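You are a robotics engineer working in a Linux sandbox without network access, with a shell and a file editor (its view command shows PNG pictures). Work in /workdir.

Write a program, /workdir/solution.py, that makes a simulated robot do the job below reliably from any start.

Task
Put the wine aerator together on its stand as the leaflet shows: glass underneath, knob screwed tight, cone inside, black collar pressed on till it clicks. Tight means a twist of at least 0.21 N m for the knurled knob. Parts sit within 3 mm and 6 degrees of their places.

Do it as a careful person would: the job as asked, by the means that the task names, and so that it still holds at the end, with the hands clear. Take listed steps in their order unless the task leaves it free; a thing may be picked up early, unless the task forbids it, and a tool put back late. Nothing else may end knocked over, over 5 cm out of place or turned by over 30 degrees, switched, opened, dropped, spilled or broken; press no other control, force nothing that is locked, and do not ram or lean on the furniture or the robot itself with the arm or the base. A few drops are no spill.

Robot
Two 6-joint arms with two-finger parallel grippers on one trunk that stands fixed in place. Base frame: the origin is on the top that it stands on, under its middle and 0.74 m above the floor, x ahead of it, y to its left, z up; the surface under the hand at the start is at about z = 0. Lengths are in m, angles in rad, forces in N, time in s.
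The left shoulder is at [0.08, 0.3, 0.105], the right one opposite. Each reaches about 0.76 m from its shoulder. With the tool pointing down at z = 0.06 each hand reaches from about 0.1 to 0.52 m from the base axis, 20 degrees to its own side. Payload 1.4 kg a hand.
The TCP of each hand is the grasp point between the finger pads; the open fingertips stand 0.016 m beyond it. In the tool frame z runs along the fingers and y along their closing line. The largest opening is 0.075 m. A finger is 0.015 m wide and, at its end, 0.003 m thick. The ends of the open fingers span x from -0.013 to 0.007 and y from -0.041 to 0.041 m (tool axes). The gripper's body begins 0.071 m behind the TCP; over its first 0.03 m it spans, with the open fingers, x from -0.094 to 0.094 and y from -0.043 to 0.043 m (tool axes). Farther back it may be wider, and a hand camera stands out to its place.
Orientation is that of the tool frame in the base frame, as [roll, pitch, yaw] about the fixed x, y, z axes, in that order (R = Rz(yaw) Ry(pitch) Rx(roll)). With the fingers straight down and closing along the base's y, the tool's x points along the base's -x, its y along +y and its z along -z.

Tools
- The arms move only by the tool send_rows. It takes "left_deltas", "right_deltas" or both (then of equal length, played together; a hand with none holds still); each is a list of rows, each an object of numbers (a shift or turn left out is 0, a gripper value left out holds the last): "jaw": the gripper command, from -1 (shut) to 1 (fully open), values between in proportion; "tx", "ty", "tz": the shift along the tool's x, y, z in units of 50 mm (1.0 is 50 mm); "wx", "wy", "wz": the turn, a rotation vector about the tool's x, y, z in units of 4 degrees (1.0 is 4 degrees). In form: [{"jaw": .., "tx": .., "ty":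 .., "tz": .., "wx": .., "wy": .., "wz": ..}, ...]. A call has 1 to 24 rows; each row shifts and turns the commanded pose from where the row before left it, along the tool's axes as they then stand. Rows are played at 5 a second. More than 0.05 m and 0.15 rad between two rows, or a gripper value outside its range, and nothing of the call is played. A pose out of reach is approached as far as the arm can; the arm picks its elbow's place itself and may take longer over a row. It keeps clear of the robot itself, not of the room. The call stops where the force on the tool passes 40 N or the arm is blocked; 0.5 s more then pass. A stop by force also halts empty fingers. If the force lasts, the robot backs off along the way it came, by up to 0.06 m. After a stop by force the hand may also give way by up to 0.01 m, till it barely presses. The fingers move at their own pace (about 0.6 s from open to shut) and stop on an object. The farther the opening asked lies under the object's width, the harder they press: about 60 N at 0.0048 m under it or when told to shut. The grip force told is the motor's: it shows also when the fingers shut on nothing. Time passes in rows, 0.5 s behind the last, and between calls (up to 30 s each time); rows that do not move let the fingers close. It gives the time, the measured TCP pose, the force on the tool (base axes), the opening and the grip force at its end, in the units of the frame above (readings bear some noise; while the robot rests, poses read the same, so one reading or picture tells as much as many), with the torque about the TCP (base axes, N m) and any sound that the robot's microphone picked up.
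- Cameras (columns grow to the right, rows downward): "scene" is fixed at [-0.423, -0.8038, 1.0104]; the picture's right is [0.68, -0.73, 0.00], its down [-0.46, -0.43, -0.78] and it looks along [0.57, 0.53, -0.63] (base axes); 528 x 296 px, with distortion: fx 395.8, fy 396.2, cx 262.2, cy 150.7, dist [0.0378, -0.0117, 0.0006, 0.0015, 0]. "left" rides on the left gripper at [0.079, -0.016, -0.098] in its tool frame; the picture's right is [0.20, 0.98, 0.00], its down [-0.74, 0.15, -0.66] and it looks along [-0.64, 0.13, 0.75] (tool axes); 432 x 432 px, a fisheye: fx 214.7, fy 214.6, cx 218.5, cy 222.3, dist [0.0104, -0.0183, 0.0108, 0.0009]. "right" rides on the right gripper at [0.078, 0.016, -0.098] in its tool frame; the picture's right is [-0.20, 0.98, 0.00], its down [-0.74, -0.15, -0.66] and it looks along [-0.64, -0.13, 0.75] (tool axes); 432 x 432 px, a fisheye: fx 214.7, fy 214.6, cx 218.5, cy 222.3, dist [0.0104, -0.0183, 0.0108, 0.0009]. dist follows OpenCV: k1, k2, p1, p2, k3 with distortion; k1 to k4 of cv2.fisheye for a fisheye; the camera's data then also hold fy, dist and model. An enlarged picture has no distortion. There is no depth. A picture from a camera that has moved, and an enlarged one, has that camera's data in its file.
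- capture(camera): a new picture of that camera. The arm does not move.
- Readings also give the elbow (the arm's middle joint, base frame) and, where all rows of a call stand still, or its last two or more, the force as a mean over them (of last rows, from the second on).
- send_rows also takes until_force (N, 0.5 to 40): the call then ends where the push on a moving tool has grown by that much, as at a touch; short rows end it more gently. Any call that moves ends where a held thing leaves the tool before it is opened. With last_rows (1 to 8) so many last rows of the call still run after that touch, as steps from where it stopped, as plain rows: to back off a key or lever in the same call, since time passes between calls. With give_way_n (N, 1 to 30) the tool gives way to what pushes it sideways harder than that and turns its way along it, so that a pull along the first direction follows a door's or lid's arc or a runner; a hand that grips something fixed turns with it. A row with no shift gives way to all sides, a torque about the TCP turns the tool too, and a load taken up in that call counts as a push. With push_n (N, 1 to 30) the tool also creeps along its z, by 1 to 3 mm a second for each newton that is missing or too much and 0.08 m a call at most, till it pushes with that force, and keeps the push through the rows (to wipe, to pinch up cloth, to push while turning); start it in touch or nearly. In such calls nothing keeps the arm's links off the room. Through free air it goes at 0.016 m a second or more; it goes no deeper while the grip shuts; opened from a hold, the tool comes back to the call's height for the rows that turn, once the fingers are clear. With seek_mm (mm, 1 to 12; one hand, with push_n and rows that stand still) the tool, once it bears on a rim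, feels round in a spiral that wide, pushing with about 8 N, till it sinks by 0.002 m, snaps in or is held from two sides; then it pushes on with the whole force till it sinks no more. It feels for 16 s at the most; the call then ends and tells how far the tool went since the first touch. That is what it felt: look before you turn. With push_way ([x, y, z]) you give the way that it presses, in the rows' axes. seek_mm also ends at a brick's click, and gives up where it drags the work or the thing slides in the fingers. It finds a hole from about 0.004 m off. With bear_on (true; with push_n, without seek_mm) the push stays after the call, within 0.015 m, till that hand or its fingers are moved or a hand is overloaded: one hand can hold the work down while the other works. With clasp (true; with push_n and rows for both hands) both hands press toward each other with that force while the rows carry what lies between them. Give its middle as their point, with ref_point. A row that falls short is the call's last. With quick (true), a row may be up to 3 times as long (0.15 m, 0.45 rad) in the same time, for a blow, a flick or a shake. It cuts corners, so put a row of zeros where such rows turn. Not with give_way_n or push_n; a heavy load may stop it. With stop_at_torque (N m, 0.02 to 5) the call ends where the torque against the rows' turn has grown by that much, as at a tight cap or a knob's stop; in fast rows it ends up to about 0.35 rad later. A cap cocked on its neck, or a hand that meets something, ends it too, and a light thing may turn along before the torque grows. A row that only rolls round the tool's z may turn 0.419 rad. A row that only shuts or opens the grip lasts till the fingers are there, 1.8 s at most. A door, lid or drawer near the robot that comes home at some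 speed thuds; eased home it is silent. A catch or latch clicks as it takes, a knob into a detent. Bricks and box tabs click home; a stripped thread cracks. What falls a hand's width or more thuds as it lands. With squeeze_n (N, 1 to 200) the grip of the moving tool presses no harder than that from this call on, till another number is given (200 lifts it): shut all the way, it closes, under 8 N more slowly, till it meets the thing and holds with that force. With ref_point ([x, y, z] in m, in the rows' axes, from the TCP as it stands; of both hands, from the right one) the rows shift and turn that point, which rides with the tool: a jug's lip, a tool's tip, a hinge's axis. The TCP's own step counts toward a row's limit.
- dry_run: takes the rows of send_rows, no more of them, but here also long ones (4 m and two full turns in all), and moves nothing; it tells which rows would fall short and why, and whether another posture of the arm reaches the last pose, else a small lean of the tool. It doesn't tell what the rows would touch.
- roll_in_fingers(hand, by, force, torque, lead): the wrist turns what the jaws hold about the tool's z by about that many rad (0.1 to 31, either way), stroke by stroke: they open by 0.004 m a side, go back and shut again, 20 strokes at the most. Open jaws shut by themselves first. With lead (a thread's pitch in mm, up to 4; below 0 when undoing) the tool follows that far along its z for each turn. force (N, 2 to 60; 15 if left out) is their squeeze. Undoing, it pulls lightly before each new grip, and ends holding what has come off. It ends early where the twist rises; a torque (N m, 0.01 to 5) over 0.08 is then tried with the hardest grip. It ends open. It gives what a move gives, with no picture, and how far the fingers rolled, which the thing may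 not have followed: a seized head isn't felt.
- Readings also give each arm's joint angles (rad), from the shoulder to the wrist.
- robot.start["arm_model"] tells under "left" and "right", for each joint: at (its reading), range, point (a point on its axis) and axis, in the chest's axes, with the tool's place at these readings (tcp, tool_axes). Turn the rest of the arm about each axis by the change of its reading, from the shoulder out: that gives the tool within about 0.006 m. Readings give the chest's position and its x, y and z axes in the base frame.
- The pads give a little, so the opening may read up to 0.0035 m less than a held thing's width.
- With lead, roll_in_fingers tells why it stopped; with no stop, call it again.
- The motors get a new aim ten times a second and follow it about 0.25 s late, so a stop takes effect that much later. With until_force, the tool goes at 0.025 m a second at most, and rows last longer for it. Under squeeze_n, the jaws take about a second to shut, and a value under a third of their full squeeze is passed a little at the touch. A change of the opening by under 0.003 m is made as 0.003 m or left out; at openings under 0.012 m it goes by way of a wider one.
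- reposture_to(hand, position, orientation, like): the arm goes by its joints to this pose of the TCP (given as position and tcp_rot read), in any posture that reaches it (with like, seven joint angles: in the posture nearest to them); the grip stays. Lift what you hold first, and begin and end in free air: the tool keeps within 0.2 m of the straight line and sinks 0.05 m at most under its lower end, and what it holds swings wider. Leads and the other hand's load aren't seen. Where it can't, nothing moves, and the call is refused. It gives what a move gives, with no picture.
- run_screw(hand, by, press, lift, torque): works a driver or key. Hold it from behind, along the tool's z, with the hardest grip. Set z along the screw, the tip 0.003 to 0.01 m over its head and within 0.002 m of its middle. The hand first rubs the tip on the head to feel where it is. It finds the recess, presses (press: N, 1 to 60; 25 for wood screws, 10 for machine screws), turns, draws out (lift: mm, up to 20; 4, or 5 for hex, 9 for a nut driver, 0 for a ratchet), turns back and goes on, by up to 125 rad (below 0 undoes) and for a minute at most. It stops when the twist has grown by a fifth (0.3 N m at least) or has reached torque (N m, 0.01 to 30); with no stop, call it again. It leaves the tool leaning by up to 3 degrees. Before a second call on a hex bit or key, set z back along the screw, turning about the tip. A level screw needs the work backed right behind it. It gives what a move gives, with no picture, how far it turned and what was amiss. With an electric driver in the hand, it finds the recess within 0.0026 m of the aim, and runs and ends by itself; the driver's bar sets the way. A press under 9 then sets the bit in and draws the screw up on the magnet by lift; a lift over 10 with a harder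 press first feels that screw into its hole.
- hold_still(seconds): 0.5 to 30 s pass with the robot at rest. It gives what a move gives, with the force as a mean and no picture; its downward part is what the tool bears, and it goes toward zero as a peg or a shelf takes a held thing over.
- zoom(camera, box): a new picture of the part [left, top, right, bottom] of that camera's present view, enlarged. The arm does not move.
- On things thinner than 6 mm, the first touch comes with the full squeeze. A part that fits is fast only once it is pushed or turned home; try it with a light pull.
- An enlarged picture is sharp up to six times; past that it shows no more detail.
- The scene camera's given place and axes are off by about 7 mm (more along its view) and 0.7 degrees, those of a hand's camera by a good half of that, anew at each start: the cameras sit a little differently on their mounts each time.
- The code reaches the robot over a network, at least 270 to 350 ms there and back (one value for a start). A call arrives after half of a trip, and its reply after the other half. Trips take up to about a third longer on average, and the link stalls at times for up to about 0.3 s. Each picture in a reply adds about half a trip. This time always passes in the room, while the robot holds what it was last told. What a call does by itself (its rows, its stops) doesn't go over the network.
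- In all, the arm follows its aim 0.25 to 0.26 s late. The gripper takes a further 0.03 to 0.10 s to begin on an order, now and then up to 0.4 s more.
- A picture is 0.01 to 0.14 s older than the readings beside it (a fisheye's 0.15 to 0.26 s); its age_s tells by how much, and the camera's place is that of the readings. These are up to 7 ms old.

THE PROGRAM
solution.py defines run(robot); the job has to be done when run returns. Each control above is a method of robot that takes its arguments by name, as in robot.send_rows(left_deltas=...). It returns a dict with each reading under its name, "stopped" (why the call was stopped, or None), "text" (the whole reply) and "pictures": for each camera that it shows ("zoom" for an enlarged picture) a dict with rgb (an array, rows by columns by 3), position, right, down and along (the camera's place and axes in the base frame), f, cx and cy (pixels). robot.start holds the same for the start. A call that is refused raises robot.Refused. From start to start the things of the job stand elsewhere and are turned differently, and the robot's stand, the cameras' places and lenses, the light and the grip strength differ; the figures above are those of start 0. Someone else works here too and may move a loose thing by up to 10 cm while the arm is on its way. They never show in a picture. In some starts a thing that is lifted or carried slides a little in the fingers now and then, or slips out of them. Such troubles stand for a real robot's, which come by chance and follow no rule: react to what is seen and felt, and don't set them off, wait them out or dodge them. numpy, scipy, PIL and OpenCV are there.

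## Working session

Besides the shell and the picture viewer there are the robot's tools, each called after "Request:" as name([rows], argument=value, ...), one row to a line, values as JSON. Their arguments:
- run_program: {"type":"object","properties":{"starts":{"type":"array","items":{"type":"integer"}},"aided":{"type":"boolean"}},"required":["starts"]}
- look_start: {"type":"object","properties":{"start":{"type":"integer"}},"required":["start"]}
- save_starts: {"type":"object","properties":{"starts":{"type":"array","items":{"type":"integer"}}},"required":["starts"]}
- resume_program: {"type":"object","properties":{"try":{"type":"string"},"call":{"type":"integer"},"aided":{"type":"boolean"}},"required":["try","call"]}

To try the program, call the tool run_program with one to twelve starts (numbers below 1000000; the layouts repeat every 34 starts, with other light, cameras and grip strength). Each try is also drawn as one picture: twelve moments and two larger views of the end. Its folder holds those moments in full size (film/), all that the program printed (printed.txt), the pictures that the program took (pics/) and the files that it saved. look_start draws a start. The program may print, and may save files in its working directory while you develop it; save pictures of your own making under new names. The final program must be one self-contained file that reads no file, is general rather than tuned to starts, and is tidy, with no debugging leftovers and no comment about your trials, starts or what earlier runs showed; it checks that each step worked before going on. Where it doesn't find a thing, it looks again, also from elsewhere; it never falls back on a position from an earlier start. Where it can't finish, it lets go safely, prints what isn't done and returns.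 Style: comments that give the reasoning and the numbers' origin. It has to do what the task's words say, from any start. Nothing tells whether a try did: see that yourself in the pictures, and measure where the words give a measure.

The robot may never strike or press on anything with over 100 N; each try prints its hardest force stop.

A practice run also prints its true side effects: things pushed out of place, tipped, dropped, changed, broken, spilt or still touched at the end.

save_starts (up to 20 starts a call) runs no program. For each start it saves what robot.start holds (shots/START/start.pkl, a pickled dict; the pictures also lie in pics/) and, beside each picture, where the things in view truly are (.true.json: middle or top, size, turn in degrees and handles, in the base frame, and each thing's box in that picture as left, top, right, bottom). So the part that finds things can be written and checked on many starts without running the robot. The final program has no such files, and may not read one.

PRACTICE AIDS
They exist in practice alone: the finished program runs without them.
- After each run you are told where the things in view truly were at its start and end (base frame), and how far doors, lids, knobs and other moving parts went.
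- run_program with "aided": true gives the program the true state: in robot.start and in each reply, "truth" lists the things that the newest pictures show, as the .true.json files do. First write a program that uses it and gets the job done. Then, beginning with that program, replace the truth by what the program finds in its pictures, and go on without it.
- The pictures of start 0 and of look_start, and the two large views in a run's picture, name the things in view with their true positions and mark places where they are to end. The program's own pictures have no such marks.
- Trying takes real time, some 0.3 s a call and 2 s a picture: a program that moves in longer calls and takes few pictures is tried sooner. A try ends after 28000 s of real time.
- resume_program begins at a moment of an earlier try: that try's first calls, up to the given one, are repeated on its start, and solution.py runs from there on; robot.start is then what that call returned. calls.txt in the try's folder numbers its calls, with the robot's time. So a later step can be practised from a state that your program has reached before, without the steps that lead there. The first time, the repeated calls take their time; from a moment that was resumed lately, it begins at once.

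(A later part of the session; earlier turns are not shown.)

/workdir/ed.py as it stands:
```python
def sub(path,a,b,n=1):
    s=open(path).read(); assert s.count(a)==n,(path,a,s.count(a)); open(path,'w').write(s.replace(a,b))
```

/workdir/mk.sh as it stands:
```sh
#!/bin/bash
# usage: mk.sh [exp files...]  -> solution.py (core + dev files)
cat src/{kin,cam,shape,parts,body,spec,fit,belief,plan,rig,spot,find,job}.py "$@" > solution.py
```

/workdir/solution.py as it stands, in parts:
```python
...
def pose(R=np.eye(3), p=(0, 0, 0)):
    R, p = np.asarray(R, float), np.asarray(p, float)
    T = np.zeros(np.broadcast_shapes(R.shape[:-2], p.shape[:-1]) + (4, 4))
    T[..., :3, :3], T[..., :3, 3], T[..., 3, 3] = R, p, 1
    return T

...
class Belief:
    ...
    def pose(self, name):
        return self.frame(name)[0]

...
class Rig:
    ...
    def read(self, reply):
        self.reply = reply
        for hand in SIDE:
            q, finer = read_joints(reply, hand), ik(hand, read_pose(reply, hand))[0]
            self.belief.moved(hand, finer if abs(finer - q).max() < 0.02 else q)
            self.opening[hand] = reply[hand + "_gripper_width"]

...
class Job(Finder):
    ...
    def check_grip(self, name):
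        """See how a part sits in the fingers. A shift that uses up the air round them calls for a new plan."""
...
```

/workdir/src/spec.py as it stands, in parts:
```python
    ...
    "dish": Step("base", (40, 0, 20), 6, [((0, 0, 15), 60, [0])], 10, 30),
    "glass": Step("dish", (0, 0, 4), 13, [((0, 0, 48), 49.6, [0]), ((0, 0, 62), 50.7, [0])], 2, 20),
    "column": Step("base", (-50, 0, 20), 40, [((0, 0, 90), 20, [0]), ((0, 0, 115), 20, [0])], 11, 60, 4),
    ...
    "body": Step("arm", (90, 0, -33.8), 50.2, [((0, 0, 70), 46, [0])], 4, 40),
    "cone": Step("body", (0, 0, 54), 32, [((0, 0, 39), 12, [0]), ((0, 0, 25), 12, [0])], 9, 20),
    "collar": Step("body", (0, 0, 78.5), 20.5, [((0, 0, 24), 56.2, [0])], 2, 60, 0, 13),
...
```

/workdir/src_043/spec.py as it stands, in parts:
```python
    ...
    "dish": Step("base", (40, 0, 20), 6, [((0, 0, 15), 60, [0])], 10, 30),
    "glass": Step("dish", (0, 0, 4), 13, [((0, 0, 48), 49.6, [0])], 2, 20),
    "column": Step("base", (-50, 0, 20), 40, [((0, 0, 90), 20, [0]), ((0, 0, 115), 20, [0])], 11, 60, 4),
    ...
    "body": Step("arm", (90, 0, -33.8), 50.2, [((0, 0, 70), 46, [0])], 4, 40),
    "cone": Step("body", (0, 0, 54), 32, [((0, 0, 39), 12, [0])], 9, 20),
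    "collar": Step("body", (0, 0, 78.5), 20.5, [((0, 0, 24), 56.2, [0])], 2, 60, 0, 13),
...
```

```bash
cd /workdir && python - <<'E'
from ed import sub
sub('src/spec.py','[((0, 0, 39), 12, [0]), ((0, 0, 25), 12, [0])]','[((0, 0, 39), 12, [0])]')
sub('src/spec.py','[((0, 0, 48), 49.6, [0]), ((0, 0, 62), 50.7, [0])]','[((0, 0, 48), 49.6, [0])]')
E
./mk.sh exp/util.py exp/harness.py exp/e17.py; python -c "import ast;ast.parse(open('solution.py').read())"; cat mock.py | head -30
```

```text
"""kinematic stand-in without pictures: catches python errors and planning gaps in the job's flow"""
from dev import *
import lay,sys,time
exec(open('exp/harness.py').read())
class Fake:
    class Refused(Exception): pass
    def __init__(s,n):
        s.start=pickle.load(open(f'shots/{n}/start.pkl','rb')); s.r={k:v for k,v in s.start.items() if k!='pictures'}; s.r['text']=''; s.r['stopped']=None
        T=lay.truth(n)
        for k in (n+34,n-34):
            if 0<=k<40: T={**lay.truth(k),**T}
        if n==13: T['sieve']=dict(lay.truth(0)['sieve'],centre=[.4,-.35,.012])
        if n==25: T['body']=dict(lay.truth(0)['body'],centre=[.35,-.32,.043])
        s.start['truth']=list(T.values()); s.T={h:read_pose(s.r,h) for h in SIDE}
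    def send_rows(s,left_deltas=None,right_deltas=None,**k):
        h='left' if left_deltas else 'right'; rows=left_deltas or right_deltas; s.r=dict(s.r); s.r['clock']+=.2*len(rows)+.85; s.r['text']=''
        for w in rows:
            s.T[h]=s.T[h]@pose(rot(np.radians(4)*np.array([w.get(a,0) for a in ('wx','wy','wz')])),.05*np.array([w.get(a,0) for a in ('tx','ty','tz')]))
            if 'jaw' in w: s.r[h+'_gripper_width']=(w['jaw']+1)*.0375 if w['jaw']>-1 else s.job.grip[h].width-.001
        s.r[h+'_position']=s.T[h][:3,3]; s.r[h+'_tcp_rot']=Rotation.from_matrix(s.T[h][:3,:3]).as_euler('xyz'); q=ik(h,s.T[h])[0]
        s.r[h+'_joint angles']=[q[0],q[1],0,q[2],q[3],q[4]+np.pi/2,q[5]]
        b=s.job.belief; s.r[h+'_wrist_torque']=[0,0,.5*(b.parent['knob']=='column' and b.local['knob'][2,3]<KNOB_HOME)]
        if b.parent['collar'] in SIDE: s.job.heard='snap'
        return s.r
    def capture(s,camera): s.r['clock']+=.5; return dict(s.r,pictures=s.start['pictures'])
    def zoom(s,camera,box): s.r['clock']+=.5; return dict(s.r,pictures={'zoom':s.start['pictures'][camera]})
class J(Job):
    pics=0
    def find_lost(j):
        for n in list(j.lost):
```

Request:
run_program(starts=[114,115,116,117,118,119,120,121,122,123,124,128], aided=true)

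```text
start 114: the program ran to its end; ended at 1761 s after 875 calls; force stops 0; side effects: none; picture: runs/044_start114/film.png
truly, at the start (base frame, m): slate base middle [0.327, 0.168, 0.03], turned 1.0 degrees; drip dish middle [0.412, 0.641, 0.009], turned 94.0 degrees; small tasting glass middle [0.265, 0.01, 0.037], turned 166.0 degrees; square column middle [0.254, 0.511, 0.01], turned 90.0 degrees; wooden arm middle [0.358, 0.409, 0.008], turned -35.0 degrees; aerator body middle [0.257, 0.274, 0.043], turned -74.0 degrees; spreader cone middle [0.153, -0.106, 0.023], turned -106.0 degrees; sediment sieve middle [0.16, 0.271, 0.012], turned 121.0 degrees; knurled knob middle [0.082, 0.468, 0.011], turned 160.0 degrees; pouring collar middle [0.227, 0.371, 0.022], turned 107.0 degrees; wine aerator leaflet middle [0.626, 0.602, 0.133], turned -100.0 degrees
truly, at the end (base frame, m): slate base middle [0.327, 0.168, 0.03], turned 1.0 degrees; drip dish middle [0.366, 0.169, 0.029], turned 37.0 degrees; small tasting glass middle [0.367, 0.169, 0.061], turned -155.0 degrees; square column middle [0.277, 0.167, 0.1], turned -89.0 degrees; wooden arm middle [0.327, 0.167, 0.158], turned 1.0 degrees; aerator body middle [0.367, 0.168, 0.159], turned -63.0 degrees; sediment sieve middle [0.369, 0.168, 0.237], turned -9.0 degrees; knurled knob middle [0.278, 0.167, 0.178], turned -7.0 degrees; pouring collar middle [0.368, 0.168, 0.216], turned 129.0 degrees
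Trouble: the arm is not where it was
The aerator is put together.
875 1759s cpu 152 DONE 9 []

start 115: the program ran to its end; ended at 1658 s after 711 calls; force stops 0; side effects: none; picture: runs/044_start115/film.png
truly, at the start (base frame, m): slate base middle [0.331, 0.032, 0.03], turned -40.0 degrees; drip dish middle [0.029, 0.157, 0.009], turned 104.0 degrees; small tasting glass middle [0.46, -0.213, 0.037], turned -37.0 degrees; square column middle [0.231, 0.246, 0.01], turned 91.0 degrees; wooden arm middle [0.352, 0.31, 0.008], turned 60.0 degrees; aerator body middle [0.365, -0.165, 0.043], turned 52.0 degrees; spreader cone middle [0.253, -0.286, 0.023], turned -70.0 degrees; sediment sieve middle [0.214, -0.133, 0.012], turned 96.0 degrees; knurled knob middle [0.152, 0.039, 0.011], turned -129.0 degrees; pouring collar middle [0.442, -0.34, 0.022], turned 36.0 degrees; wine aerator leaflet middle [0.555, 0.239, 0.133], turned -89.0 degrees
truly, at the end (base frame, m): slate base middle [0.331, 0.032, 0.03], turned -40.0 degrees; drip dish middle [0.362, 0.005, 0.029], turned -38.0 degrees; small tasting glass middle [0.363, 0.006, 0.061], turned -4.0 degrees; square column middle [0.293, 0.063, 0.1], turned -40.0 degrees; wooden arm middle [0.331, 0.031, 0.158], turned -40.0 degrees; aerator body middle [0.362, 0.005, 0.159], turned 65.0 degrees; sediment sieve middle [0.362, 0.004, 0.237], turned 118.0 degrees; knurled knob middle [0.294, 0.063, 0.178], turned -155.0 degrees; pouring collar middle [0.362, 0.004, 0.216], turned 93.0 degrees
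The aerator is put together.
711 1656s cpu 124 DONE 9 []

start 116: the program ran to its end; ended at 1625 s after 652 calls; force stops 0; side effects: none; picture: runs/044_start116/film.png
truly, at the start (base frame, m): slate base middle [0.324, -0.088, 0.03], turned -173.0 degrees; drip dish middle [0.43, 0.216, 0.009], turned -43.0 degrees; small tasting glass middle [0.236, -0.294, 0.037], turned -103.0 degrees; square column middle [0.185, 0.012, 0.01], turned 99.0 degrees; wooden arm middle [0.358, 0.084, 0.008], turned -61.0 degrees; aerator body middle [0.351, -0.38, 0.043], turned -6.0 degrees; spreader cone middle [0.39, -0.252, 0.023], turned 62.0 degrees; sediment sieve middle [0.13, -0.13, 0.012], turned 56.0 degrees; knurled knob middle [0.35, 0.277, 0.011], turned -70.0 degrees; pouring collar middle [0.212, -0.465, 0.022], turned -46.0 degrees; wine aerator leaflet middle [0.623, 0.102, 0.133], turned -88.0 degrees
truly, at the end (base frame, m): slate base middle [0.324, -0.088, 0.03], turned -173.0 degrees; drip dish middle [0.284, -0.092, 0.029], turned -90.0 degrees; small tasting glass middle [0.283, -0.092, 0.061], turned -92.0 degrees; square column middle [0.373, -0.081, 0.1], turned 97.0 degrees; wooden arm middle [0.324, -0.087, 0.158], turned -173.0 degrees; aerator body middle [0.283, -0.092, 0.159], turned 48.0 degrees; sediment sieve middle [0.282, -0.092, 0.237], turned 81.0 degrees; knurled knob middle [0.372, -0.081, 0.178], turned -86.0 degrees; pouring collar middle [0.282, -0.092, 0.216], turned 69.0 degrees
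The aerator is put together.
652 1623s cpu 106 DONE 9 ['knob 2.1mm 1deg']

start 117: the program ran to its end; ended at 1785 s after 782 calls; force stops 0; side effects: none; picture: runs/044_start117/film.png
truly, at the start (base frame, m): slate base middle [0.295, -0.1, 0.03], turned -90.0 degrees; drip dish middle [0.393, 0.132, 0.009], turned 59.0 degrees; small tasting glass middle [0.408, -0.134, 0.037], turned 35.0 degrees; square column middle [0.27, 0.174, 0.01], turned 106.0 degrees; wooden arm middle [0.128, 0.099, 0.008], turned -9.0 degrees; aerator body middle [0.201, -0.311, 0.043], turned 40.0 degrees; spreader cone middle [0.376, -0.235, 0.023], turned -72.0 degrees; sediment sieve middle [0.522, -0.1, 0.012], turned -74.0 degrees; knurled knob middle [0.19, 0.013, 0.011], turned -87.0 degrees; pouring collar middle [0.151, -0.141, 0.022], turned 146.0 degrees; wine aerator leaflet middle [0.577, 0.189, 0.133], turned -84.0 degrees
truly, at the end (base frame, m): slate base middle [0.295, -0.1, 0.03], turned -90.0 degrees; drip dish middle [0.295, -0.14, 0.029], turned 155.0 degrees; small tasting glass middle [0.296, -0.14, 0.061], turned 43.0 degrees; square column middle [0.295, -0.051, 0.1], turned -90.0 degrees; wooden arm middle [0.294, -0.1, 0.158], turned -91.0 degrees; aerator body middle [0.294, -0.141, 0.159], turned 72.0 degrees; sediment sieve middle [0.293, -0.141, 0.237], turned -72.0 degrees; knurled knob middle [0.295, -0.051, 0.178], turned -118.0 degrees; pouring collar middle [0.293, -0.141, 0.216], turned 164.0 degrees
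The aerator is put together.
782 1783s cpu 133 DONE 9 []

start 118: the program ran to its end; ended at 1649 s after 688 calls; force stops 0; side effects: none; picture: runs/044_start118/film.png
truly, at the start (base frame, m): slate base middle [0.308, 0.02, 0.03], turned -1.0 degrees; drip dish middle [0.44, 0.39, 0.009], turned 154.0 degrees; small tasting glass middle [0.485, -0.124, 0.037], turned -158.0 degrees; square column middle [0.293, 0.345, 0.01], turned 53.0 degrees; wooden arm middle [0.124, 0.147, 0.008], turned 60.0 degrees; aerator body middle [0.355, -0.18, 0.043], turned -144.0 degrees; spreader cone middle [0.157, 0.002, 0.023], turned -128.0 degrees; sediment sieve middle [0.282, -0.294, 0.012], turned 180.0 degrees; knurled knob middle [0.34, 0.222, 0.011], turned 120.0 degrees; pouring collar middle [0.471, 0.064, 0.022], turned -24.0 degrees; wine aerator leaflet middle [0.637, 0.321, 0.133], turned -86.0 degrees
truly, at the end (base frame, m): slate base middle [0.308, 0.02, 0.03], turned -1.0 degrees; drip dish middle [0.348, 0.02, 0.029], turned 105.0 degrees; small tasting glass middle [0.35, 0.02, 0.061], turned -113.0 degrees; square column middle [0.259, 0.022, 0.1], turned -91.0 degrees; wooden arm middle [0.308, 0.02, 0.158], turned -2.0 degrees; aerator body middle [0.349, 0.02, 0.159], turned -130.0 degrees; sediment sieve middle [0.349, 0.019, 0.237], turned -156.0 degrees; knurled knob middle [0.259, 0.022, 0.178], turned 112.0 degrees; pouring collar middle [0.349, 0.02, 0.216], turned -41.0 degrees
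The aerator is put together.
688 1648s cpu 116 DONE 9 []

start 119: the program ran to its end; ended at 1567 s after 655 calls; force stops 0; side effects: none; picture: runs/044_start119/film.png
truly, at the start (base frame, m): slate base middle [0.193, -0.09, 0.03], turned -4.0 degrees; drip dish middle [0.412, -0.135, 0.009], turned 59.0 degrees; small tasting glass middle [0.442, 0.037, 0.037], turned 156.0 degrees; square column middle [0.325, 0.06, 0.01], turned 55.0 degrees; wooden arm middle [0.105, 0.137, 0.008], turned -125.0 degrees; aerator body middle [0.423, -0.461, 0.043], turned 70.0 degrees; spreader cone middle [0.132, -0.484, 0.023], turned 179.0 degrees; sediment sieve middle [0.272, -0.281, 0.012], turned -156.0 degrees; knurled knob middle [0.351, 0.196, 0.011], turned 96.0 degrees; pouring collar middle [0.438, -0.265, 0.022], turned 72.0 degrees; wine aerator leaflet middle [0.625, 0.182, 0.133], turned -80.0 degrees
truly, at the end (base frame, m): slate base middle [0.193, -0.09, 0.03], turned -3.0 degrees; drip dish middle [0.234, -0.092, 0.029], turned 81.0 degrees; small tasting glass middle [0.234, -0.093, 0.061], turned 132.0 degrees; square column middle [0.144, -0.087, 0.1], turned -93.0 degrees; wooden arm middle [0.193, -0.09, 0.158], turned -4.0 degrees; aerator body middle [0.234, -0.093, 0.159], turned 137.0 degrees; sediment sieve middle [0.235, -0.093, 0.237], turned 176.0 degrees; knurled knob middle [0.144, -0.087, 0.178], turned 30.0 degrees; pouring collar middle [0.234, -0.093, 0.216], turned 115.0 degrees; wine aerator leaflet middle [0.625, 0.182, 0.133], turned -80.0 degrees
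The aerator is put together.
655 1565s cpu 102 DONE 9 []

start 120: the program ran to its end; ended at 1596 s after 674 calls; force stops 0; side effects: none; picture: runs/044_start120/film.png
truly, at the start (base frame, m): slate base middle [0.475, -0.467, 0.03], turned 89.0 degrees; drip dish middle [0.182, -0.421, 0.009], turned 75.0 degrees; small tasting glass middle [0.342, 0.047, 0.037], turned 65.0 degrees; square column middle [0.333, -0.483, 0.01], turned -87.0 degrees; wooden arm middle [0.163, -0.551, 0.008], turned -21.0 degrees; aerator body middle [0.446, -0.214, 0.043], turned -24.0 degrees; spreader cone middle [0.247, 0.053, 0.023], turned 120.0 degrees; sediment sieve middle [0.218, -0.064, 0.012], turned 16.0 degrees; knurled knob middle [0.35, -0.256, 0.011], turned 101.0 degrees; pouring collar middle [0.156, -0.229, 0.022], turned 152.0 degrees; wine aerator leaflet middle [-0.07, -0.593, 0.133], turned 94.0 degrees
truly, at the end (base frame, m): slate base middle [0.475, -0.467, 0.03], turned 89.0 degrees; drip dish middle [0.476, -0.427, 0.029], turned 141.0 degrees; small tasting glass middle [0.476, -0.427, 0.061], turned -6.0 degrees; square column middle [0.474, -0.517, 0.1], turned -1.0 degrees; wooden arm middle [0.476, -0.467, 0.158], turned 88.0 degrees; aerator body middle [0.477, -0.426, 0.159], turned -51.0 degrees; sediment sieve middle [0.478, -0.425, 0.237], turned -52.0 degrees; knurled knob middle [0.474, -0.516, 0.178], turned 59.0 degrees; pouring collar middle [0.478, -0.425, 0.216], turned -155.0 degrees; wine aerator leaflet middle [-0.07, -0.593, 0.133], turned 94.0 degrees
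Trouble: the sieve has shifted in the fingers
The aerator is put together.
674 1594s cpu 121 DONE 9 []

start 121: the program ran to its end; ended at 1711 s after 719 calls; force stops 0; side effects: none; picture: runs/044_start121/film.png
truly, at the start (base frame, m): slate base middle [0.288, -0.212, 0.03], turned -81.0 degrees; drip dish middle [0.409, -0.071, 0.009], turned -85.0 degrees; small tasting glass middle [0.302, -0.454, 0.037], turned 111.0 degrees; square column middle [0.275, 0.02, 0.01], turned 104.0 degrees; wooden arm middle [0.108, -0.136, 0.008], turned -49.0 degrees; aerator body middle [0.213, -0.368, 0.043], turned 114.0 degrees; spreader cone middle [0.135, -0.52, 0.023], turned -65.0 degrees; sediment sieve middle [0.485, -0.189, 0.012], turned 97.0 degrees; knurled knob middle [0.313, 0.213, 0.011], turned -22.0 degrees; pouring collar middle [0.49, -0.401, 0.022], turned -94.0 degrees; wine aerator leaflet middle [0.595, 0.136, 0.133], turned -101.0 degrees
truly, at the end (base frame, m): slate base middle [0.281, -0.198, 0.03], turned -86.0 degrees; drip dish middle [0.284, -0.238, 0.029], turned -83.0 degrees; small tasting glass middle [0.284, -0.238, 0.061], turned -123.0 degrees; square column middle [0.278, -0.149, 0.1], turned -86.0 degrees; wooden arm middle [0.279, -0.198, 0.158], turned -88.0 degrees; aerator body middle [0.281, -0.239, 0.159], turned 101.0 degrees; sediment sieve middle [0.282, -0.24, 0.237], turned 73.0 degrees; knurled knob middle [0.278, -0.15, 0.178], turned -75.0 degrees; pouring collar middle [0.281, -0.24, 0.216], turned -60.0 degrees; wine aerator leaflet middle [0.595, 0.136, 0.133], turned -101.0 degrees
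Trouble: the arm has shifted in the fingers
The aerator is put together.
719 1710s cpu 113 DONE 9 ['knob 2.2mm 1deg', 'body 3.0mm 1deg']

start 122: the program ran to its end; ended at 1652 s after 695 calls; force stops 0; side effects: none; picture: runs/044_start122/film.png
truly, at the start (base frame, m): slate base middle [0.22, -0.088, 0.03], turned 27.0 degrees; drip dish middle [0.366, 0.148, 0.009], turned 21.0 degrees; small tasting glass middle [0.232, -0.238, 0.037], turned 58.0 degrees; square column middle [0.24, 0.128, 0.01], turned 85.0 degrees; wooden arm middle [0.148, 0.109, 0.008], turned 55.0 degrees; aerator body middle [0.467, -0.106, 0.043], turned 177.0 degrees; spreader cone middle [0.395, -0.219, 0.023], turned -83.0 degrees; sediment sieve middle [0.372, -0.345, 0.012], turned -129.0 degrees; knurled knob middle [0.439, 0.008, 0.011], turned -9.0 degrees; pouring collar middle [0.537, -0.255, 0.022], turned 19.0 degrees; wine aerator leaflet middle [0.622, 0.206, 0.133], turned -96.0 degrees
truly, at the end (base frame, m): slate base middle [0.22, -0.088, 0.03], turned 26.0 degrees; drip dish middle [0.256, -0.07, 0.029], turned -14.0 degrees; small tasting glass middle [0.255, -0.071, 0.061], turned 50.0 degrees; square column middle [0.176, -0.11, 0.1], turned -64.0 degrees; wooden arm middle [0.22, -0.088, 0.158], turned 26.0 degrees; aerator body middle [0.257, -0.071, 0.159], turned 161.0 degrees; sediment sieve middle [0.257, -0.07, 0.237], turned -74.0 degrees; knurled knob middle [0.176, -0.11, 0.178], turned -52.0 degrees; pouring collar middle [0.258, -0.071, 0.216], turned 57.0 degrees; wine aerator leaflet middle [0.622, 0.206, 0.133], turned -96.0 degrees
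Trouble: the arm can't be lined up with its seat
Trouble: the arm has shifted in the fingers
Trouble: the column is not where it was
The aerator is put together.
695 1650s cpu 127 DONE 9 []

start 123: the program ran to its end; ended at 1693 s after 761 calls; force stops 0; side effects: none; picture: runs/044_start123/film.png
truly, at the start (base frame, m): slate base middle [0.301, 0.012, 0.03], turned 81.0 degrees; drip dish middle [0.14, 0.145, 0.009], turned 150.0 degrees; small tasting glass middle [0.432, -0.068, 0.037], turned 92.0 degrees; square column middle [0.243, 0.278, 0.01], turned 82.0 degrees; wooden arm middle [0.391, 0.209, 0.008], turned -84.0 degrees; aerator body middle [0.149, -0.135, 0.043], turned -98.0 degrees; spreader cone middle [0.537, -0.168, 0.023], turned 68.0 degrees; sediment sieve middle [0.382, -0.352, 0.012], turned -35.0 degrees; knurled knob middle [0.149, -0.036, 0.011], turned -152.0 degrees; pouring collar middle [0.204, -0.358, 0.022], turned -10.0 degrees; wine aerator leaflet middle [0.592, 0.33, 0.133], turned -74.0 degrees
truly, at the end (base frame, m): slate base middle [0.301, 0.012, 0.03], turned 81.0 degrees; drip dish middle [0.307, 0.051, 0.029], turned 110.0 degrees; small tasting glass middle [0.308, 0.05, 0.061], turned 87.0 degrees; square column middle [0.293, -0.037, 0.1], turned -9.0 degrees; wooden arm middle [0.301, 0.012, 0.158], turned 81.0 degrees; aerator body middle [0.308, 0.052, 0.159], turned -65.0 degrees; sediment sieve middle [0.308, 0.052, 0.237], turned 24.0 degrees; knurled knob middle [0.294, -0.037, 0.178], turned -142.0 degrees; pouring collar middle [0.308, 0.052, 0.216], turned 135.0 degrees; wine aerator leaflet middle [0.592, 0.33, 0.133], turned -74.0 degrees
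The aerator is put together.
761 1692s cpu 126 DONE 9 []

start 124: the program ran to its end; ended at 1659 s after 665 calls; force stops 0; side effects: none; picture: runs/044_start124/film.png
truly, at the start (base frame, m): slate base middle [0.221, 0.003, 0.03], turned 132.0 degrees; drip dish middle [0.381, 0.152, 0.009], turned -132.0 degrees; small tasting glass middle [0.279, -0.202, 0.037], turned -96.0 degrees; square column middle [0.272, 0.279, 0.01], turned 109.0 degrees; wooden arm middle [0.53, -0.021, 0.008], turned -29.0 degrees; aerator body middle [0.395, -0.165, 0.043], turned 85.0 degrees; spreader cone middle [0.399, 0.022, 0.023], turned -16.0 degrees; sediment sieve middle [0.495, -0.148, 0.012], turned 48.0 degrees; knurled knob middle [0.19, 0.148, 0.011], turned -101.0 degrees; pouring collar middle [0.275, -0.291, 0.022], turned -119.0 degrees; wine aerator leaflet middle [0.603, 0.285, 0.133], turned -100.0 degrees
truly, at the end (base frame, m): slate base middle [0.221, 0.003, 0.03], turned 132.0 degrees; drip dish middle [0.195, 0.033, 0.029], turned -173.0 degrees; small tasting glass middle [0.196, 0.032, 0.061], turned -88.0 degrees; square column middle [0.254, -0.034, 0.1], turned -48.0 degrees; wooden arm middle [0.221, 0.003, 0.158], turned 132.0 degrees; aerator body middle [0.193, 0.033, 0.159], turned 140.0 degrees; sediment sieve middle [0.192, 0.033, 0.237], turned 103.0 degrees; knurled knob middle [0.253, -0.034, 0.178], turned -101.0 degrees; pouring collar middle [0.193, 0.034, 0.216], turned 24.0 degrees; wine aerator leaflet middle [0.603, 0.285, 0.133], turned -100.0 degrees
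The aerator is put together.
665 1657s cpu 118 DONE 9 []

start 128: the program ran to its end; ended at 1667 s after 718 calls; force stops 0; side effects: none; picture: runs/044_start128/film.png
truly, at the start (base frame, m): slate base middle [0.319, -0.078, 0.03], turned 103.0 degrees; drip dish middle [0.378, 0.264, 0.009], turned -62.0 degrees; small tasting glass middle [0.565, -0.279, 0.037], turned -36.0 degrees; square column middle [0.269, 0.157, 0.01], turned 98.0 degrees; wooden arm middle [0.076, 0.13, 0.008], turned 15.0 degrees; aerator body middle [0.165, -0.14, 0.043], turned -32.0 degrees; spreader cone middle [0.278, -0.526, 0.023], turned 77.0 degrees; sediment sieve middle [0.361, -0.413, 0.012], turned -160.0 degrees; knurled knob middle [0.42, 0.1, 0.011], turned 61.0 degrees; pouring collar middle [0.416, -0.247, 0.022], turned 149.0 degrees; wine aerator leaflet middle [0.559, 0.257, 0.133], turned -90.0 degrees
truly, at the end (base frame, m): slate base middle [0.319, -0.078, 0.03], turned 103.0 degrees; drip dish middle [0.31, -0.038, 0.029], turned -106.0 degrees; small tasting glass middle [0.312, -0.038, 0.061], turned 8.0 degrees; square column middle [0.331, -0.126, 0.1], turned 103.0 degrees; wooden arm middle [0.32, -0.078, 0.158], turned 103.0 degrees; aerator body middle [0.311, -0.037, 0.159], turned -10.0 degrees; sediment sieve middle [0.311, -0.036, 0.237], turned -101.0 degrees; knurled knob middle [0.331, -0.125, 0.178], turned 48.0 degrees; pouring collar middle [0.311, -0.037, 0.216], turned -171.0 degrees; wine aerator leaflet middle [0.559, 0.257, 0.133], turned -90.0 degrees
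The aerator is put together.
718 1665s cpu 138 DONE 9 ['knob 2.1mm 1deg', 'body 2.3mm 1deg']
```

```bash
cd /workdir; awk '/plan arm/{f=1} f' runs/044_start122/log.txt | awk '/plan knob/{exit} 1' | grep -v "^      fit" | cut -c1-170 | head -60; echo; grep -n "MOVED\|Trouble" runs/044_start121/log.txt | cut -c1-150; grep "stroke\| step" runs/044_start121/log.txt | tail -22 | cut -c1-100
```

```text
153  320s cpu  49 plan arm 3.6 right False
183  395s cpu  53 line up arm [-1.1 -1.4  6.7] [-2.2  3.7 -0. ]
187  401s cpu  54 line up arm [-0.3 -0.4  0.2] [-0.1  0.1 -0. ]
191  408s cpu  55 line up arm [0.1 0.9 0.7] [ 0.1 -0.1 -0.1]
195  414s cpu  56 line up arm [-7.6  4.8  0.2] [-0.2 -0.8 -4.3]
198  420s cpu  57 line up arm [-10.7   3.3  -0.1] [ 1.1 -5.2 -3.1]
201  426s cpu  59 line up arm [-8.1  4.7 -0.5] [-2.3  2.8 -0.3]
204  432s cpu  60 line up arm [-5.9  5.3 -1.5] [-1.1 -0.3  0.1]
206  437s cpu  60 line up arm [-5.   4.2 -1.6] [ 0.8  1.1 -0.4]
Trouble: the arm can't be lined up with its seat
207  443s cpu  60 plan arm 3.5 right False
Trouble: the arm has shifted in the fingers
218  477s cpu  64 plan arm 3.1 right False
Trouble: the column is not where it was
237  518s cpu  68 scan scene ['column']
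243  518s cpu  69 sighted scene column [ 0.054 -0.017] [(0.05, 'column')]
244  518s cpu  69 sighted scene column [ 0.129 -0.061] [(0.11, 'column')]
245  518s cpu  69 sighted scene column [0.282 0.002] [(0.08, 'column')]
245  518s cpu  69 scan left ['column']
252  518s cpu  71 sighted left column [ 0.145 -0.273] [(0.14, 'column')]
253  518s cpu  71 sighted left column [ 0.156 -0.23 ] [(0.08, 'column')]
253  518s cpu  71 scan right ['column']
258  518s cpu  73 sighted right column [ 0.417 -0.147] [(0.05, 'column')]
259  518s cpu  73 sighted right column [ 0.294 -0.141] [(0.05, 'column')]
260  518s cpu  73 sighted right column [ 0.237 -0.145] [(0.12, 'column')]
263  518s cpu  74 FOUND column base [11. -3.  1.] tilt 1/0
263  518s cpu  74 plan arm 2.3 right False
274  559s cpu  77 line up arm [ 0.3  0.6 -0.8] [ 0.   0.6 -0.1]
278  566s cpu  78 line up arm [ 0.   0.7 -0.3] [ 0.1  0.2 -0. ]
280  572s cpu  78 down arm 9.0 0 [0.5 0.2 8.6] [-0.  -0.  -0.1]
282  578s cpu  79 down arm -0.5 0 [0.4 0.3 0.3] [ 0.  -0.1 -0. ]
286  588s cpu  79 seated? arm [-0.  -0.2  0.4] [-0.3  1.4 -0. ]
286  588s cpu  79 seated? arm [-0.  -0.2  0.4] [-0.3  1.4 -0. ]

217:Trouble: the arm has shifted in the fingers
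324:   MOVED 391 dish [0.295, -0.251, 0.029] -> [0.299, -0.249, 0.029] -77.0 -75.0 tilt 0
325:   MOVED 391 glass [0.295, -0.251, 0.061] -> [0.299, -0.249, 0.061] -118.0 -116.0 tilt 0
326:   MOVED 391 arm [0.289, -0.21, 0.157] -> [0.292, -0.208, 0.157] -80.0 -79.0 tilt 2
347:   MOVED 426 glass [0.3, -0.249, 0.061] -> [0.303, -0.246, 0.061] -115.0 -114.0 tilt 0
348:   MOVED 426 arm [0.291, -0.209, 0.157] -> [0.293, -0.206, 0.157] -78.0 -77.0 tilt 2
399:   MOVED 512 dish [0.305, -0.245, 0.029] -> [0.308, -0.242, 0.029] -72.0 -70.0 tilt 0
400:   MOVED 512 glass [0.305, -0.245, 0.061] -> [0.309, -0.242, 0.061] -112.0 -110.0 tilt 0
401:   MOVED 512 arm [0.294, -0.205, 0.157] -> [0.297, -0.202, 0.157] -75.0 -73.0 tilt 2
424:   MOVED 546 base [0.296, -0.204, 0.03] -> [0.288, -0.202, 0.03] -73.0 -79.0 tilt 0
425:   MOVED 546 dish [0.308, -0.242, 0.029] -> [0.296, -0.241, 0.029] -70.0 -76.0 tilt 0
426:   MOVED 546 glass [0.309, -0.242, 0.061] -> [0.296, -0.241, 0.061] -110.0 -116.0 tilt 0
427:   MOVED 546 column [0.282, -0.155, 0.1] -> [0.279, -0.152, 0.1] -74.0 -80.0 tilt 0
428:   MOVED 546 arm [0.295, -0.202, 0.159] -> [0.287, -0.201, 0.158] -76.0 -82.0 tilt 0
431:   MOVED 548 dish [0.296, -0.241, 0.029] -> [0.291, -0.24, 0.029] -76.0 -78.0 tilt 0
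432:   MOVED 548 glass [0.296, -0.241, 0.061] -> [0.292, -0.24, 0.061] -116.0 -119.0 tilt 0
433:   MOVED 548 arm [0.287, -0.201, 0.158] -> [0.284, -0.198, 0.159] -82.0 -84.0 tilt 1
445:   MOVED 560 base [0.286, -0.2, 0.03] -> [0.282, -0.199, 0.03] -82.0 -85.0 tilt 0
446:   MOVED 560 dish [0.291, -0.24, 0.029] -> [0.285, -0.239, 0.029] -78.0 -82.0 tilt 0
447:   MOVED 560 glass [0.292, -0.24, 0.061] -> [0.285, -0.239, 0.061] -119.0 -122.0 tilt 0
448:   MOVED 560 arm [0.283, -0.199, 0.158] -> [0.279, -0.197, 0.158] -85.0 -88.0 tilt 0
452 1018s cpu  85 stroke False 3.7 -50 -0.01
461 1044s cpu  86 stroke False 3.3 -50 0.04
469 1066s cpu  87 stroke False 2.9 -50 0.0
478 1091s cpu  87 stroke False 2.6 -50 0.03
487 1117s cpu  88 stroke False 2.2 -50 0.0
495 1139s cpu  89 stroke False 1.9 -50 0.02
504 1164s cpu  89 stroke False 1.6 -50 -0.01
513 1190s cpu  90 stroke False 1.2 -50 -0.01
522 1216s cpu  90 stroke False 0.9 -50 -0.06
531 1241s cpu  91 stroke False 0.5 -50 0.04
539 1261s cpu  91    step 40 0.01 [0.4, 0.3, 4.6]
540 1265s cpu  91    step 30 0.05 [0.4, 0.9, 5.0]
541 1268s cpu  91    step 20 -0.01 [0.5, -2.9, 6.1]
542 1272s cpu  91    step 10 0.09 [0.6, 0.6, 3.8]
543 1276s cpu  91    step 0 0.0 [0.5, -2.8, 5.1]
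544 1279s cpu  91    step -10 0.23 [0.3, -3.0, 5.3]
546 1284s cpu  91    step -20 0.3 [-1.7, -2.0, 4.3]
548 1288s cpu  92 stroke True 0.3 -17 0.3
556 1307s cpu  92    step 40 0.21 [-0.3, 0.1, 9.5]
558 1311s cpu  93    step 30 0.3 [0.7, -0.4, 9.3]
560 1316s cpu  93    step 20 0.49 [-1.7, -1.3, 9.7]
562 1320s cpu  93 stroke True 0.6 23 0.49
```

```bash
cd /workdir && awk '/plan arm/{f=1} f' runs/044_start122/log.txt | awk '/sighted/{exit} 1' | cut -c7-135 | sed 's/  */ /g' | head -150
```

```text
20s cpu 49 plan arm 3.6 right False
fit124@160 right arm q=0.44 m=3.1 n=553 move [-5.6 1.5 1.9 -0.1 -0.6 0.6] vs truth [-4. 1. 2.]
fit125@162 right arm q=0.44 m=0.4 n=625 move [-0.3 0. 0.3 -0.1 -0.2 -0. ] vs truth [ 0. -0. 1.]
fit126@164 right arm q=0.43 m=0.7 n=483 move [-0.2 0. 0. -0.1 -0.1 -0.3] vs truth [ 1. -0. 0.]
fit127@166 right arm q=0.44 m=1.1 n=487 move [-0.5 0.1 -0.1 -0.1 -0.1 -0.1] vs truth [ 0. -0. 0.]
fit128@168 right arm q=0.41 m=1.4 n=492 move [-0.2 0.5 -0. 0. -0.1 -0.1] vs truth [1. 0. 0.]
fit129@171 right arm q=0.42 m=1.0 n=460 move [-0.4 0.9 0.8 0.1 -0.3 -0.8] vs truth [ 1. -0. 0.]
fit130@174 right arm q=0.41 m=2.2 n=466 move [ 0.6 0.2 -3.7 1. -2. 0. ] vs truth [ 8. -1. -4.]
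fit131@176 right base q=0.35 m=2.4 n=324 move [-0.4 -4.6 -2.2 -0.9 0.1 0.2] vs truth [ 6. -3. -2.]
fit132@177 right column q=0.60 m=2.0 n=212 move [ 0.5 0.5 -0.6 0.1 -0.2 -0.8] vs truth [ 6. -0. -1.]
fit133@178 scene base q=0.42 m=0.1 n=1075 move [ 0. -0. 0.4 0.1 0. -0. ] vs truth [ 6. -1. -2.]
fit134@179 left base q=0.37 m=1.2 n=582 move [ 0.7 3.8 -2.4 0.3 -0.1 -0.1] vs truth [ 6. 3. -2.]
fit135@181 right column q=0.39 m=0.0 n=83 move [-0.1 -0.1 -0. -0. -0. -0. ] vs truth [ 6. -0. -1.]
fit136@181 right arm q=0.13 m=1.0 n=465 move [-0.4 -0.1 0. 0.2 -0.2 0. ] vs truth [5. 1. 3.]
fit137@181 right arm q=0.37 m=0.6 n=465 move [ 1.2 0.5 -7.4 2.2 -3.9 -0. ] vs truth [ 6. 1. -1.]
fit138@182 scene column q=0.48 m=0.3 n=181 move [-0. 0.6 1.2 -0.1 0.1 -0.1] vs truth [ 6. -0. -1.]
fit139@182 scene arm q=0.48 m=0.2 n=248 move [-0. -0.2 -0. 0.1 0.2 0.2] vs truth [ 6. 1. -0.]
fit140@183 left column q=0.35 m=0.8 n=204 move [ 0.1 0.7 0.9 0.1 -0. -0.1] vs truth [ 6. 0. -0.]
fit141@183 left arm q=0.39 m=1.1 n=335 move [ 0.1 0.9 1.1 -0.2 -0. -0. ] vs truth [7. 2. 0.]
95s cpu 53 line up arm [-1.1 -1.4 6.7] [-2.2 3.7 -0. ]
fit142@185 right column q=0.36 m=0.3 n=69 move [-0.3 -0.5 -0.1 0. -0. 0. ] vs truth [ 6. -0. -1.]
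fit143@185 right arm q=0.35 m=0.1 n=479 move [ 0.1 0. -0.2 0. -0.1 -0. ] vs truth [ 6. 2. -0.]
fit144@186 scene column q=0.56 m=0.1 n=172 move [-0.1 0.2 0.5 -0.1 0.1 -0.1] vs truth [6. 1. 1.]
fit145@186 scene arm q=0.50 m=0.1 n=260 move [ 0.1 -0.6 -1.1 0.1 0.1 0. ] vs truth [ 6. 2. -0.]
fit146@187 left column q=0.35 m=0.1 n=210 move [-0.1 -0. 0.1 0. -0. -0.1] vs truth [ 6. 1. -0.]
fit147@187 left arm q=0.42 m=0.2 n=329 move [ 0. 0.4 0.4 -0.1 0. -0. ] vs truth [6. 3. 0.]
01s cpu 54 line up arm [-0.3 -0.4 0.2] [-0.1 0.1 -0. ]
fit148@189 right column q=0.21 m=0.0 n=79 move [ 0. -0.1 -0. 0. 0. 0. ] vs truth [ 6. 0. -1.]
fit149@189 right column q=0.23 m=0.0 n=79 move [ 0.2 -0.2 0. -0. -0. 0.4] vs truth [ 6. 0. -0.]
fit150@189 right arm q=0.35 m=0.0 n=478 move [ 0.1 -0. -0.1 0. -0.1 0. ] vs truth [ 7. 1. -1.]
fit151@190 scene column q=0.49 m=0.1 n=178 move [-0.1 0.3 0.6 -0. 0. -0.1] vs truth [6. 1. 1.]
fit152@190 scene arm q=0.48 m=0.2 n=260 move [-0.1 -0.5 -1. -0. 0. 0. ] vs truth [ 7. 1. -1.]
fit153@191 left column q=0.41 m=0.1 n=166 move [-0.1 -0.2 -0. 0. -0. -0.1] vs truth [ 6. 1. -0.]
fit154@191 left arm q=0.42 m=0.4 n=330 move [-0.1 0.3 0.4 -0.1 0.1 0. ] vs truth [ 7. 2. -1.]
08s cpu 55 line up arm [0.1 0.9 0.7] [ 0.1 -0.1 -0.1]
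fit155@193 right column q=0.29 m=0.3 n=81 move [-0.1 -0.1 -0.1 -0.1 -0.1 0. ] vs truth [ 6. 0. -1.]
fit156@193 right column q=0.41 m=2.3 n=81 move [-5.1 3.4 0. -0.2 -0.8 -4.2] vs truth [-0. 4. -0.]
fit157@193 right arm q=0.35 m=0.0 n=479 move [ 0.1 -0. -0.1 0. -0.1 0. ] vs truth [ 6. 2. -1.]
fit158@194 scene column q=0.13 m=0.8 n=183 move [ 0.1 0.1 0.2 -0.1 0.3 0.1] vs truth [0. 5. 1.]
fit159@194 scene arm q=0.48 m=0.9 n=260 move [ 0.5 -0.7 -1.1 0.1 0.1 -0. ] vs truth [ 7. 2. -1.]
fit160@195 left column q=0.01 m=0.1 n=198 move [-0. -0.1 -0.1 -0. 0.1 -0. ] vs truth [ 0. 5. -0.]
fit161@195 left arm q=0.41 m=0.5 n=325 move [ 0.2 0.4 0.4 -0. 0.1 -0.1] vs truth [ 7. 3. -0.]
14s cpu 56 line up arm [-7.6 4.8 0.2] [-0.2 -0.8 -4.3]
fit162@197 right column q=0.08 m=0.1 n=75 move [-0.1 -0.1 -0. 0. -0.1 0. ] vs truth [ 1. 4. -1.]
fit163@197 right column q=0.17 m=0.6 n=75 move [-1.4 0.4 -0.1 -0.5 -0.5 -1.9] vs truth [-1. 5. -1.]
fit164@197 right arm q=0.31 m=0.1 n=478 move [-0. 0. -0.2 0. -0.1 -0. ] vs truth [ 6. 1. -0.]
fit165@198 right column q=0.13 m=0.1 n=154 move [-0.4 0. 0. -0.1 0.1 -0. ] vs truth [ 1. 4. -0.]
fit166@198 right column q=0.45 m=16.1 n=154 move [ 4.4 2.4 0.1 0.7 -5.7 -3.1] vs truth [-3. 6. -1.]
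20s cpu 57 line up arm [-10.7 3.3 -0.1] [ 1.1 -5.2 -3.1]
fit167@200 right column q=0.11 m=0.1 n=115 move [-0.2 0.1 -0.1 -0. -0. 0. ] vs truth [-3. 6. -1.]
fit168@200 right column q=0.11 m=0.6 n=115 move [ 1.8 -1.8 -0. -0.5 0.4 0.1] vs truth [-1. 5. -1.]
fit169@200 right arm q=0.35 m=0.0 n=480 move [ 0. -0. -0.1 -0. -0. -0. ] vs truth [ 5. 2. -1.]
fit170@201 right column q=0.11 m=0.1 n=198 move [-0.2 0.1 -0.1 -0.1 -0. 0.1] vs truth [-3. 6. -1.]
fit171@201 right column q=0.46 m=8.5 n=198 move [ 1.9 -6.3 -0.7 -3.3 0.3 -0.6] vs truth [-0. 4. -2.]
26s cpu 59 line up arm [-8.1 4.7 -0.5] [-2.3 2.8 -0.3]
fit172@203 right column q=0.14 m=0.3 n=113 move [-0. -0.4 -0. -0.1 0.2 -0. ] vs truth [-0. 5. -1.]
fit173@203 right column q=0.21 m=0.1 n=113 move [ 0.4 -1. -0.1 -0.1 0.3 0.5] vs truth [ 0. 4. -1.]
fit174@203 right arm q=0.35 m=0.0 n=480 move [ 0. -0. -0. -0. -0. 0.] vs truth [5. 2. 0.]
fit175@204 right column q=0.24 m=2.2 n=195 move [-0.4 -1. -0.2 -0.5 0.5 0.1] vs truth [-0. 5. -1.]
fit176@204 right column q=0.45 m=11.1 n=195 move [ 7.2 -6.1 0.2 -2.5 -2.3 0.1] vs truth [ 4. 3. -2.]
32s cpu 60 line up arm [-5.9 5.3 -1.5] [-1.1 -0.3 0.1]
fit177@206 right column q=0.22 m=0.1 n=109 move [-0.1 -0.1 -0. -0.1 0.1 -0. ] vs truth [ 4. 2. -2.]
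fit178@206 right column q=0.24 m=0.1 n=109 move [-0.2 -0.3 -0. -0.2 0.1 -0.6] vs truth [ 4. 2. -2.]
fit179@206 right arm q=0.34 m=0.0 n=480 move [ 0. -0. 0. -0. -0. 0.] vs truth [ 4. 3. -0.]
37s cpu 60 line up arm [-5. 4.2 -1.6] [ 0.8 1.1 -0.4]
e: the arm can't be lined up with its seat
43s cpu 60 plan arm 3.5 right False
fit180@209 right arm q=0.37 m=0.0 n=480 move [-0. -0. -0. -0. -0. 0.] vs truth [7. 1. 0.]
e: the arm has shifted in the fingers
fit181@212 right arm q=0.44 m=0.0 n=480 move [ 0. -0. -0. 0. -0. 0.] vs truth [0. 5. 2.]
fit182@218 right arm q=0.41 m=0.7 n=492 move [ 2.3 2.6 1.6 0.4 -0.2 0. ] vs truth [0. 5. 2.]
77s cpu 64 plan arm 3.1 right False
fit183@221 right arm q=0.37 m=0.5 n=792 move [ 0.2 0.9 0.4 0.2 0.3 -0.1] vs truth [-1. 4. 1.]
fit184@223 right arm q=0.43 m=3.6 n=828 move [-1.4 0.7 -0.1 0.2 0.3 0.1] vs truth [-2. 4. 0.]
fit185@225 right arm q=0.44 m=0.4 n=898 move [ 0.2 -0.2 -0.3 0.1 0.2 -0.1] vs truth [-1. 3. 0.]
fit186@228 right arm q=0.46 m=0.1 n=643 move [-0.1 -0. -0.2 0. 0.2 0. ] vs truth [-1. 3. -0.]
fit187@231 right arm q=0.44 m=0.0 n=652 move [-0.1 0. -0. 0.1 -0. -0. ] vs truth [ 7. -0. -0.]
fit188@233 right base q=0.38 m=14.0 n=652 move [-9.6 7.4 0. -0.4 0.1 6.5] vs truth [ 6. -1. 1.]
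fit189@234 right column q=0.02 m=0.2 n=365 move [-0.1 -0.2 -0.3 -0. -0.1 0.1] vs truth [ 1. 3. -2.]
fit190@234 right column q=0.20 m=19.5 n=365 move [10. -1.8 2.2 3.3 2.8 2.4] vs truth [15. -4. 1.]
fit191@235 right column q=0.02 m=0.1 n=365 move [-0.1 -0.1 -0.2 0.1 -0.1 0.1] vs truth [ 1. 3. -2.]
fit192@235 right column q=0.21 m=19.8 n=365 move [ 9.9 -1.7 2.3 3.4 2.9 2.4] vs truth [14. -4. 1.]
fit193@236 scene column q=0.02 m=0.0 n=167 move [-0.1 0. 0.1 0. 0. -0. ] vs truth [ 1. 3. -2.]
fit194@236 scene column q=0.02 m=1.0 n=167 move [-0.4 3.6 -0.5 -0.5 0.4 -3.2] vs truth [ 1. 8. -2.]
fit195@237 left column q=0.02 m=0.0 n=318 move [ 0.1 -0.2 0. -0. -0. 0.1] vs truth [ 1. 3. -2.]
fit196@237 left column q=0.03 m=0.0 n=318 move [ 0.2 -0.5 -0.1 -0.1 -0.1 0.6] vs truth [ 1. 2. -2.]
e: the column is not where it was
18s cpu 68 scan scene ['column']
fit197@243 scene column q=0.09 m=1.9 n=346 move [-2. 8.8 -0.9 -0.1 -0. -1.6] vs truth [-123. 102. -21.]
```

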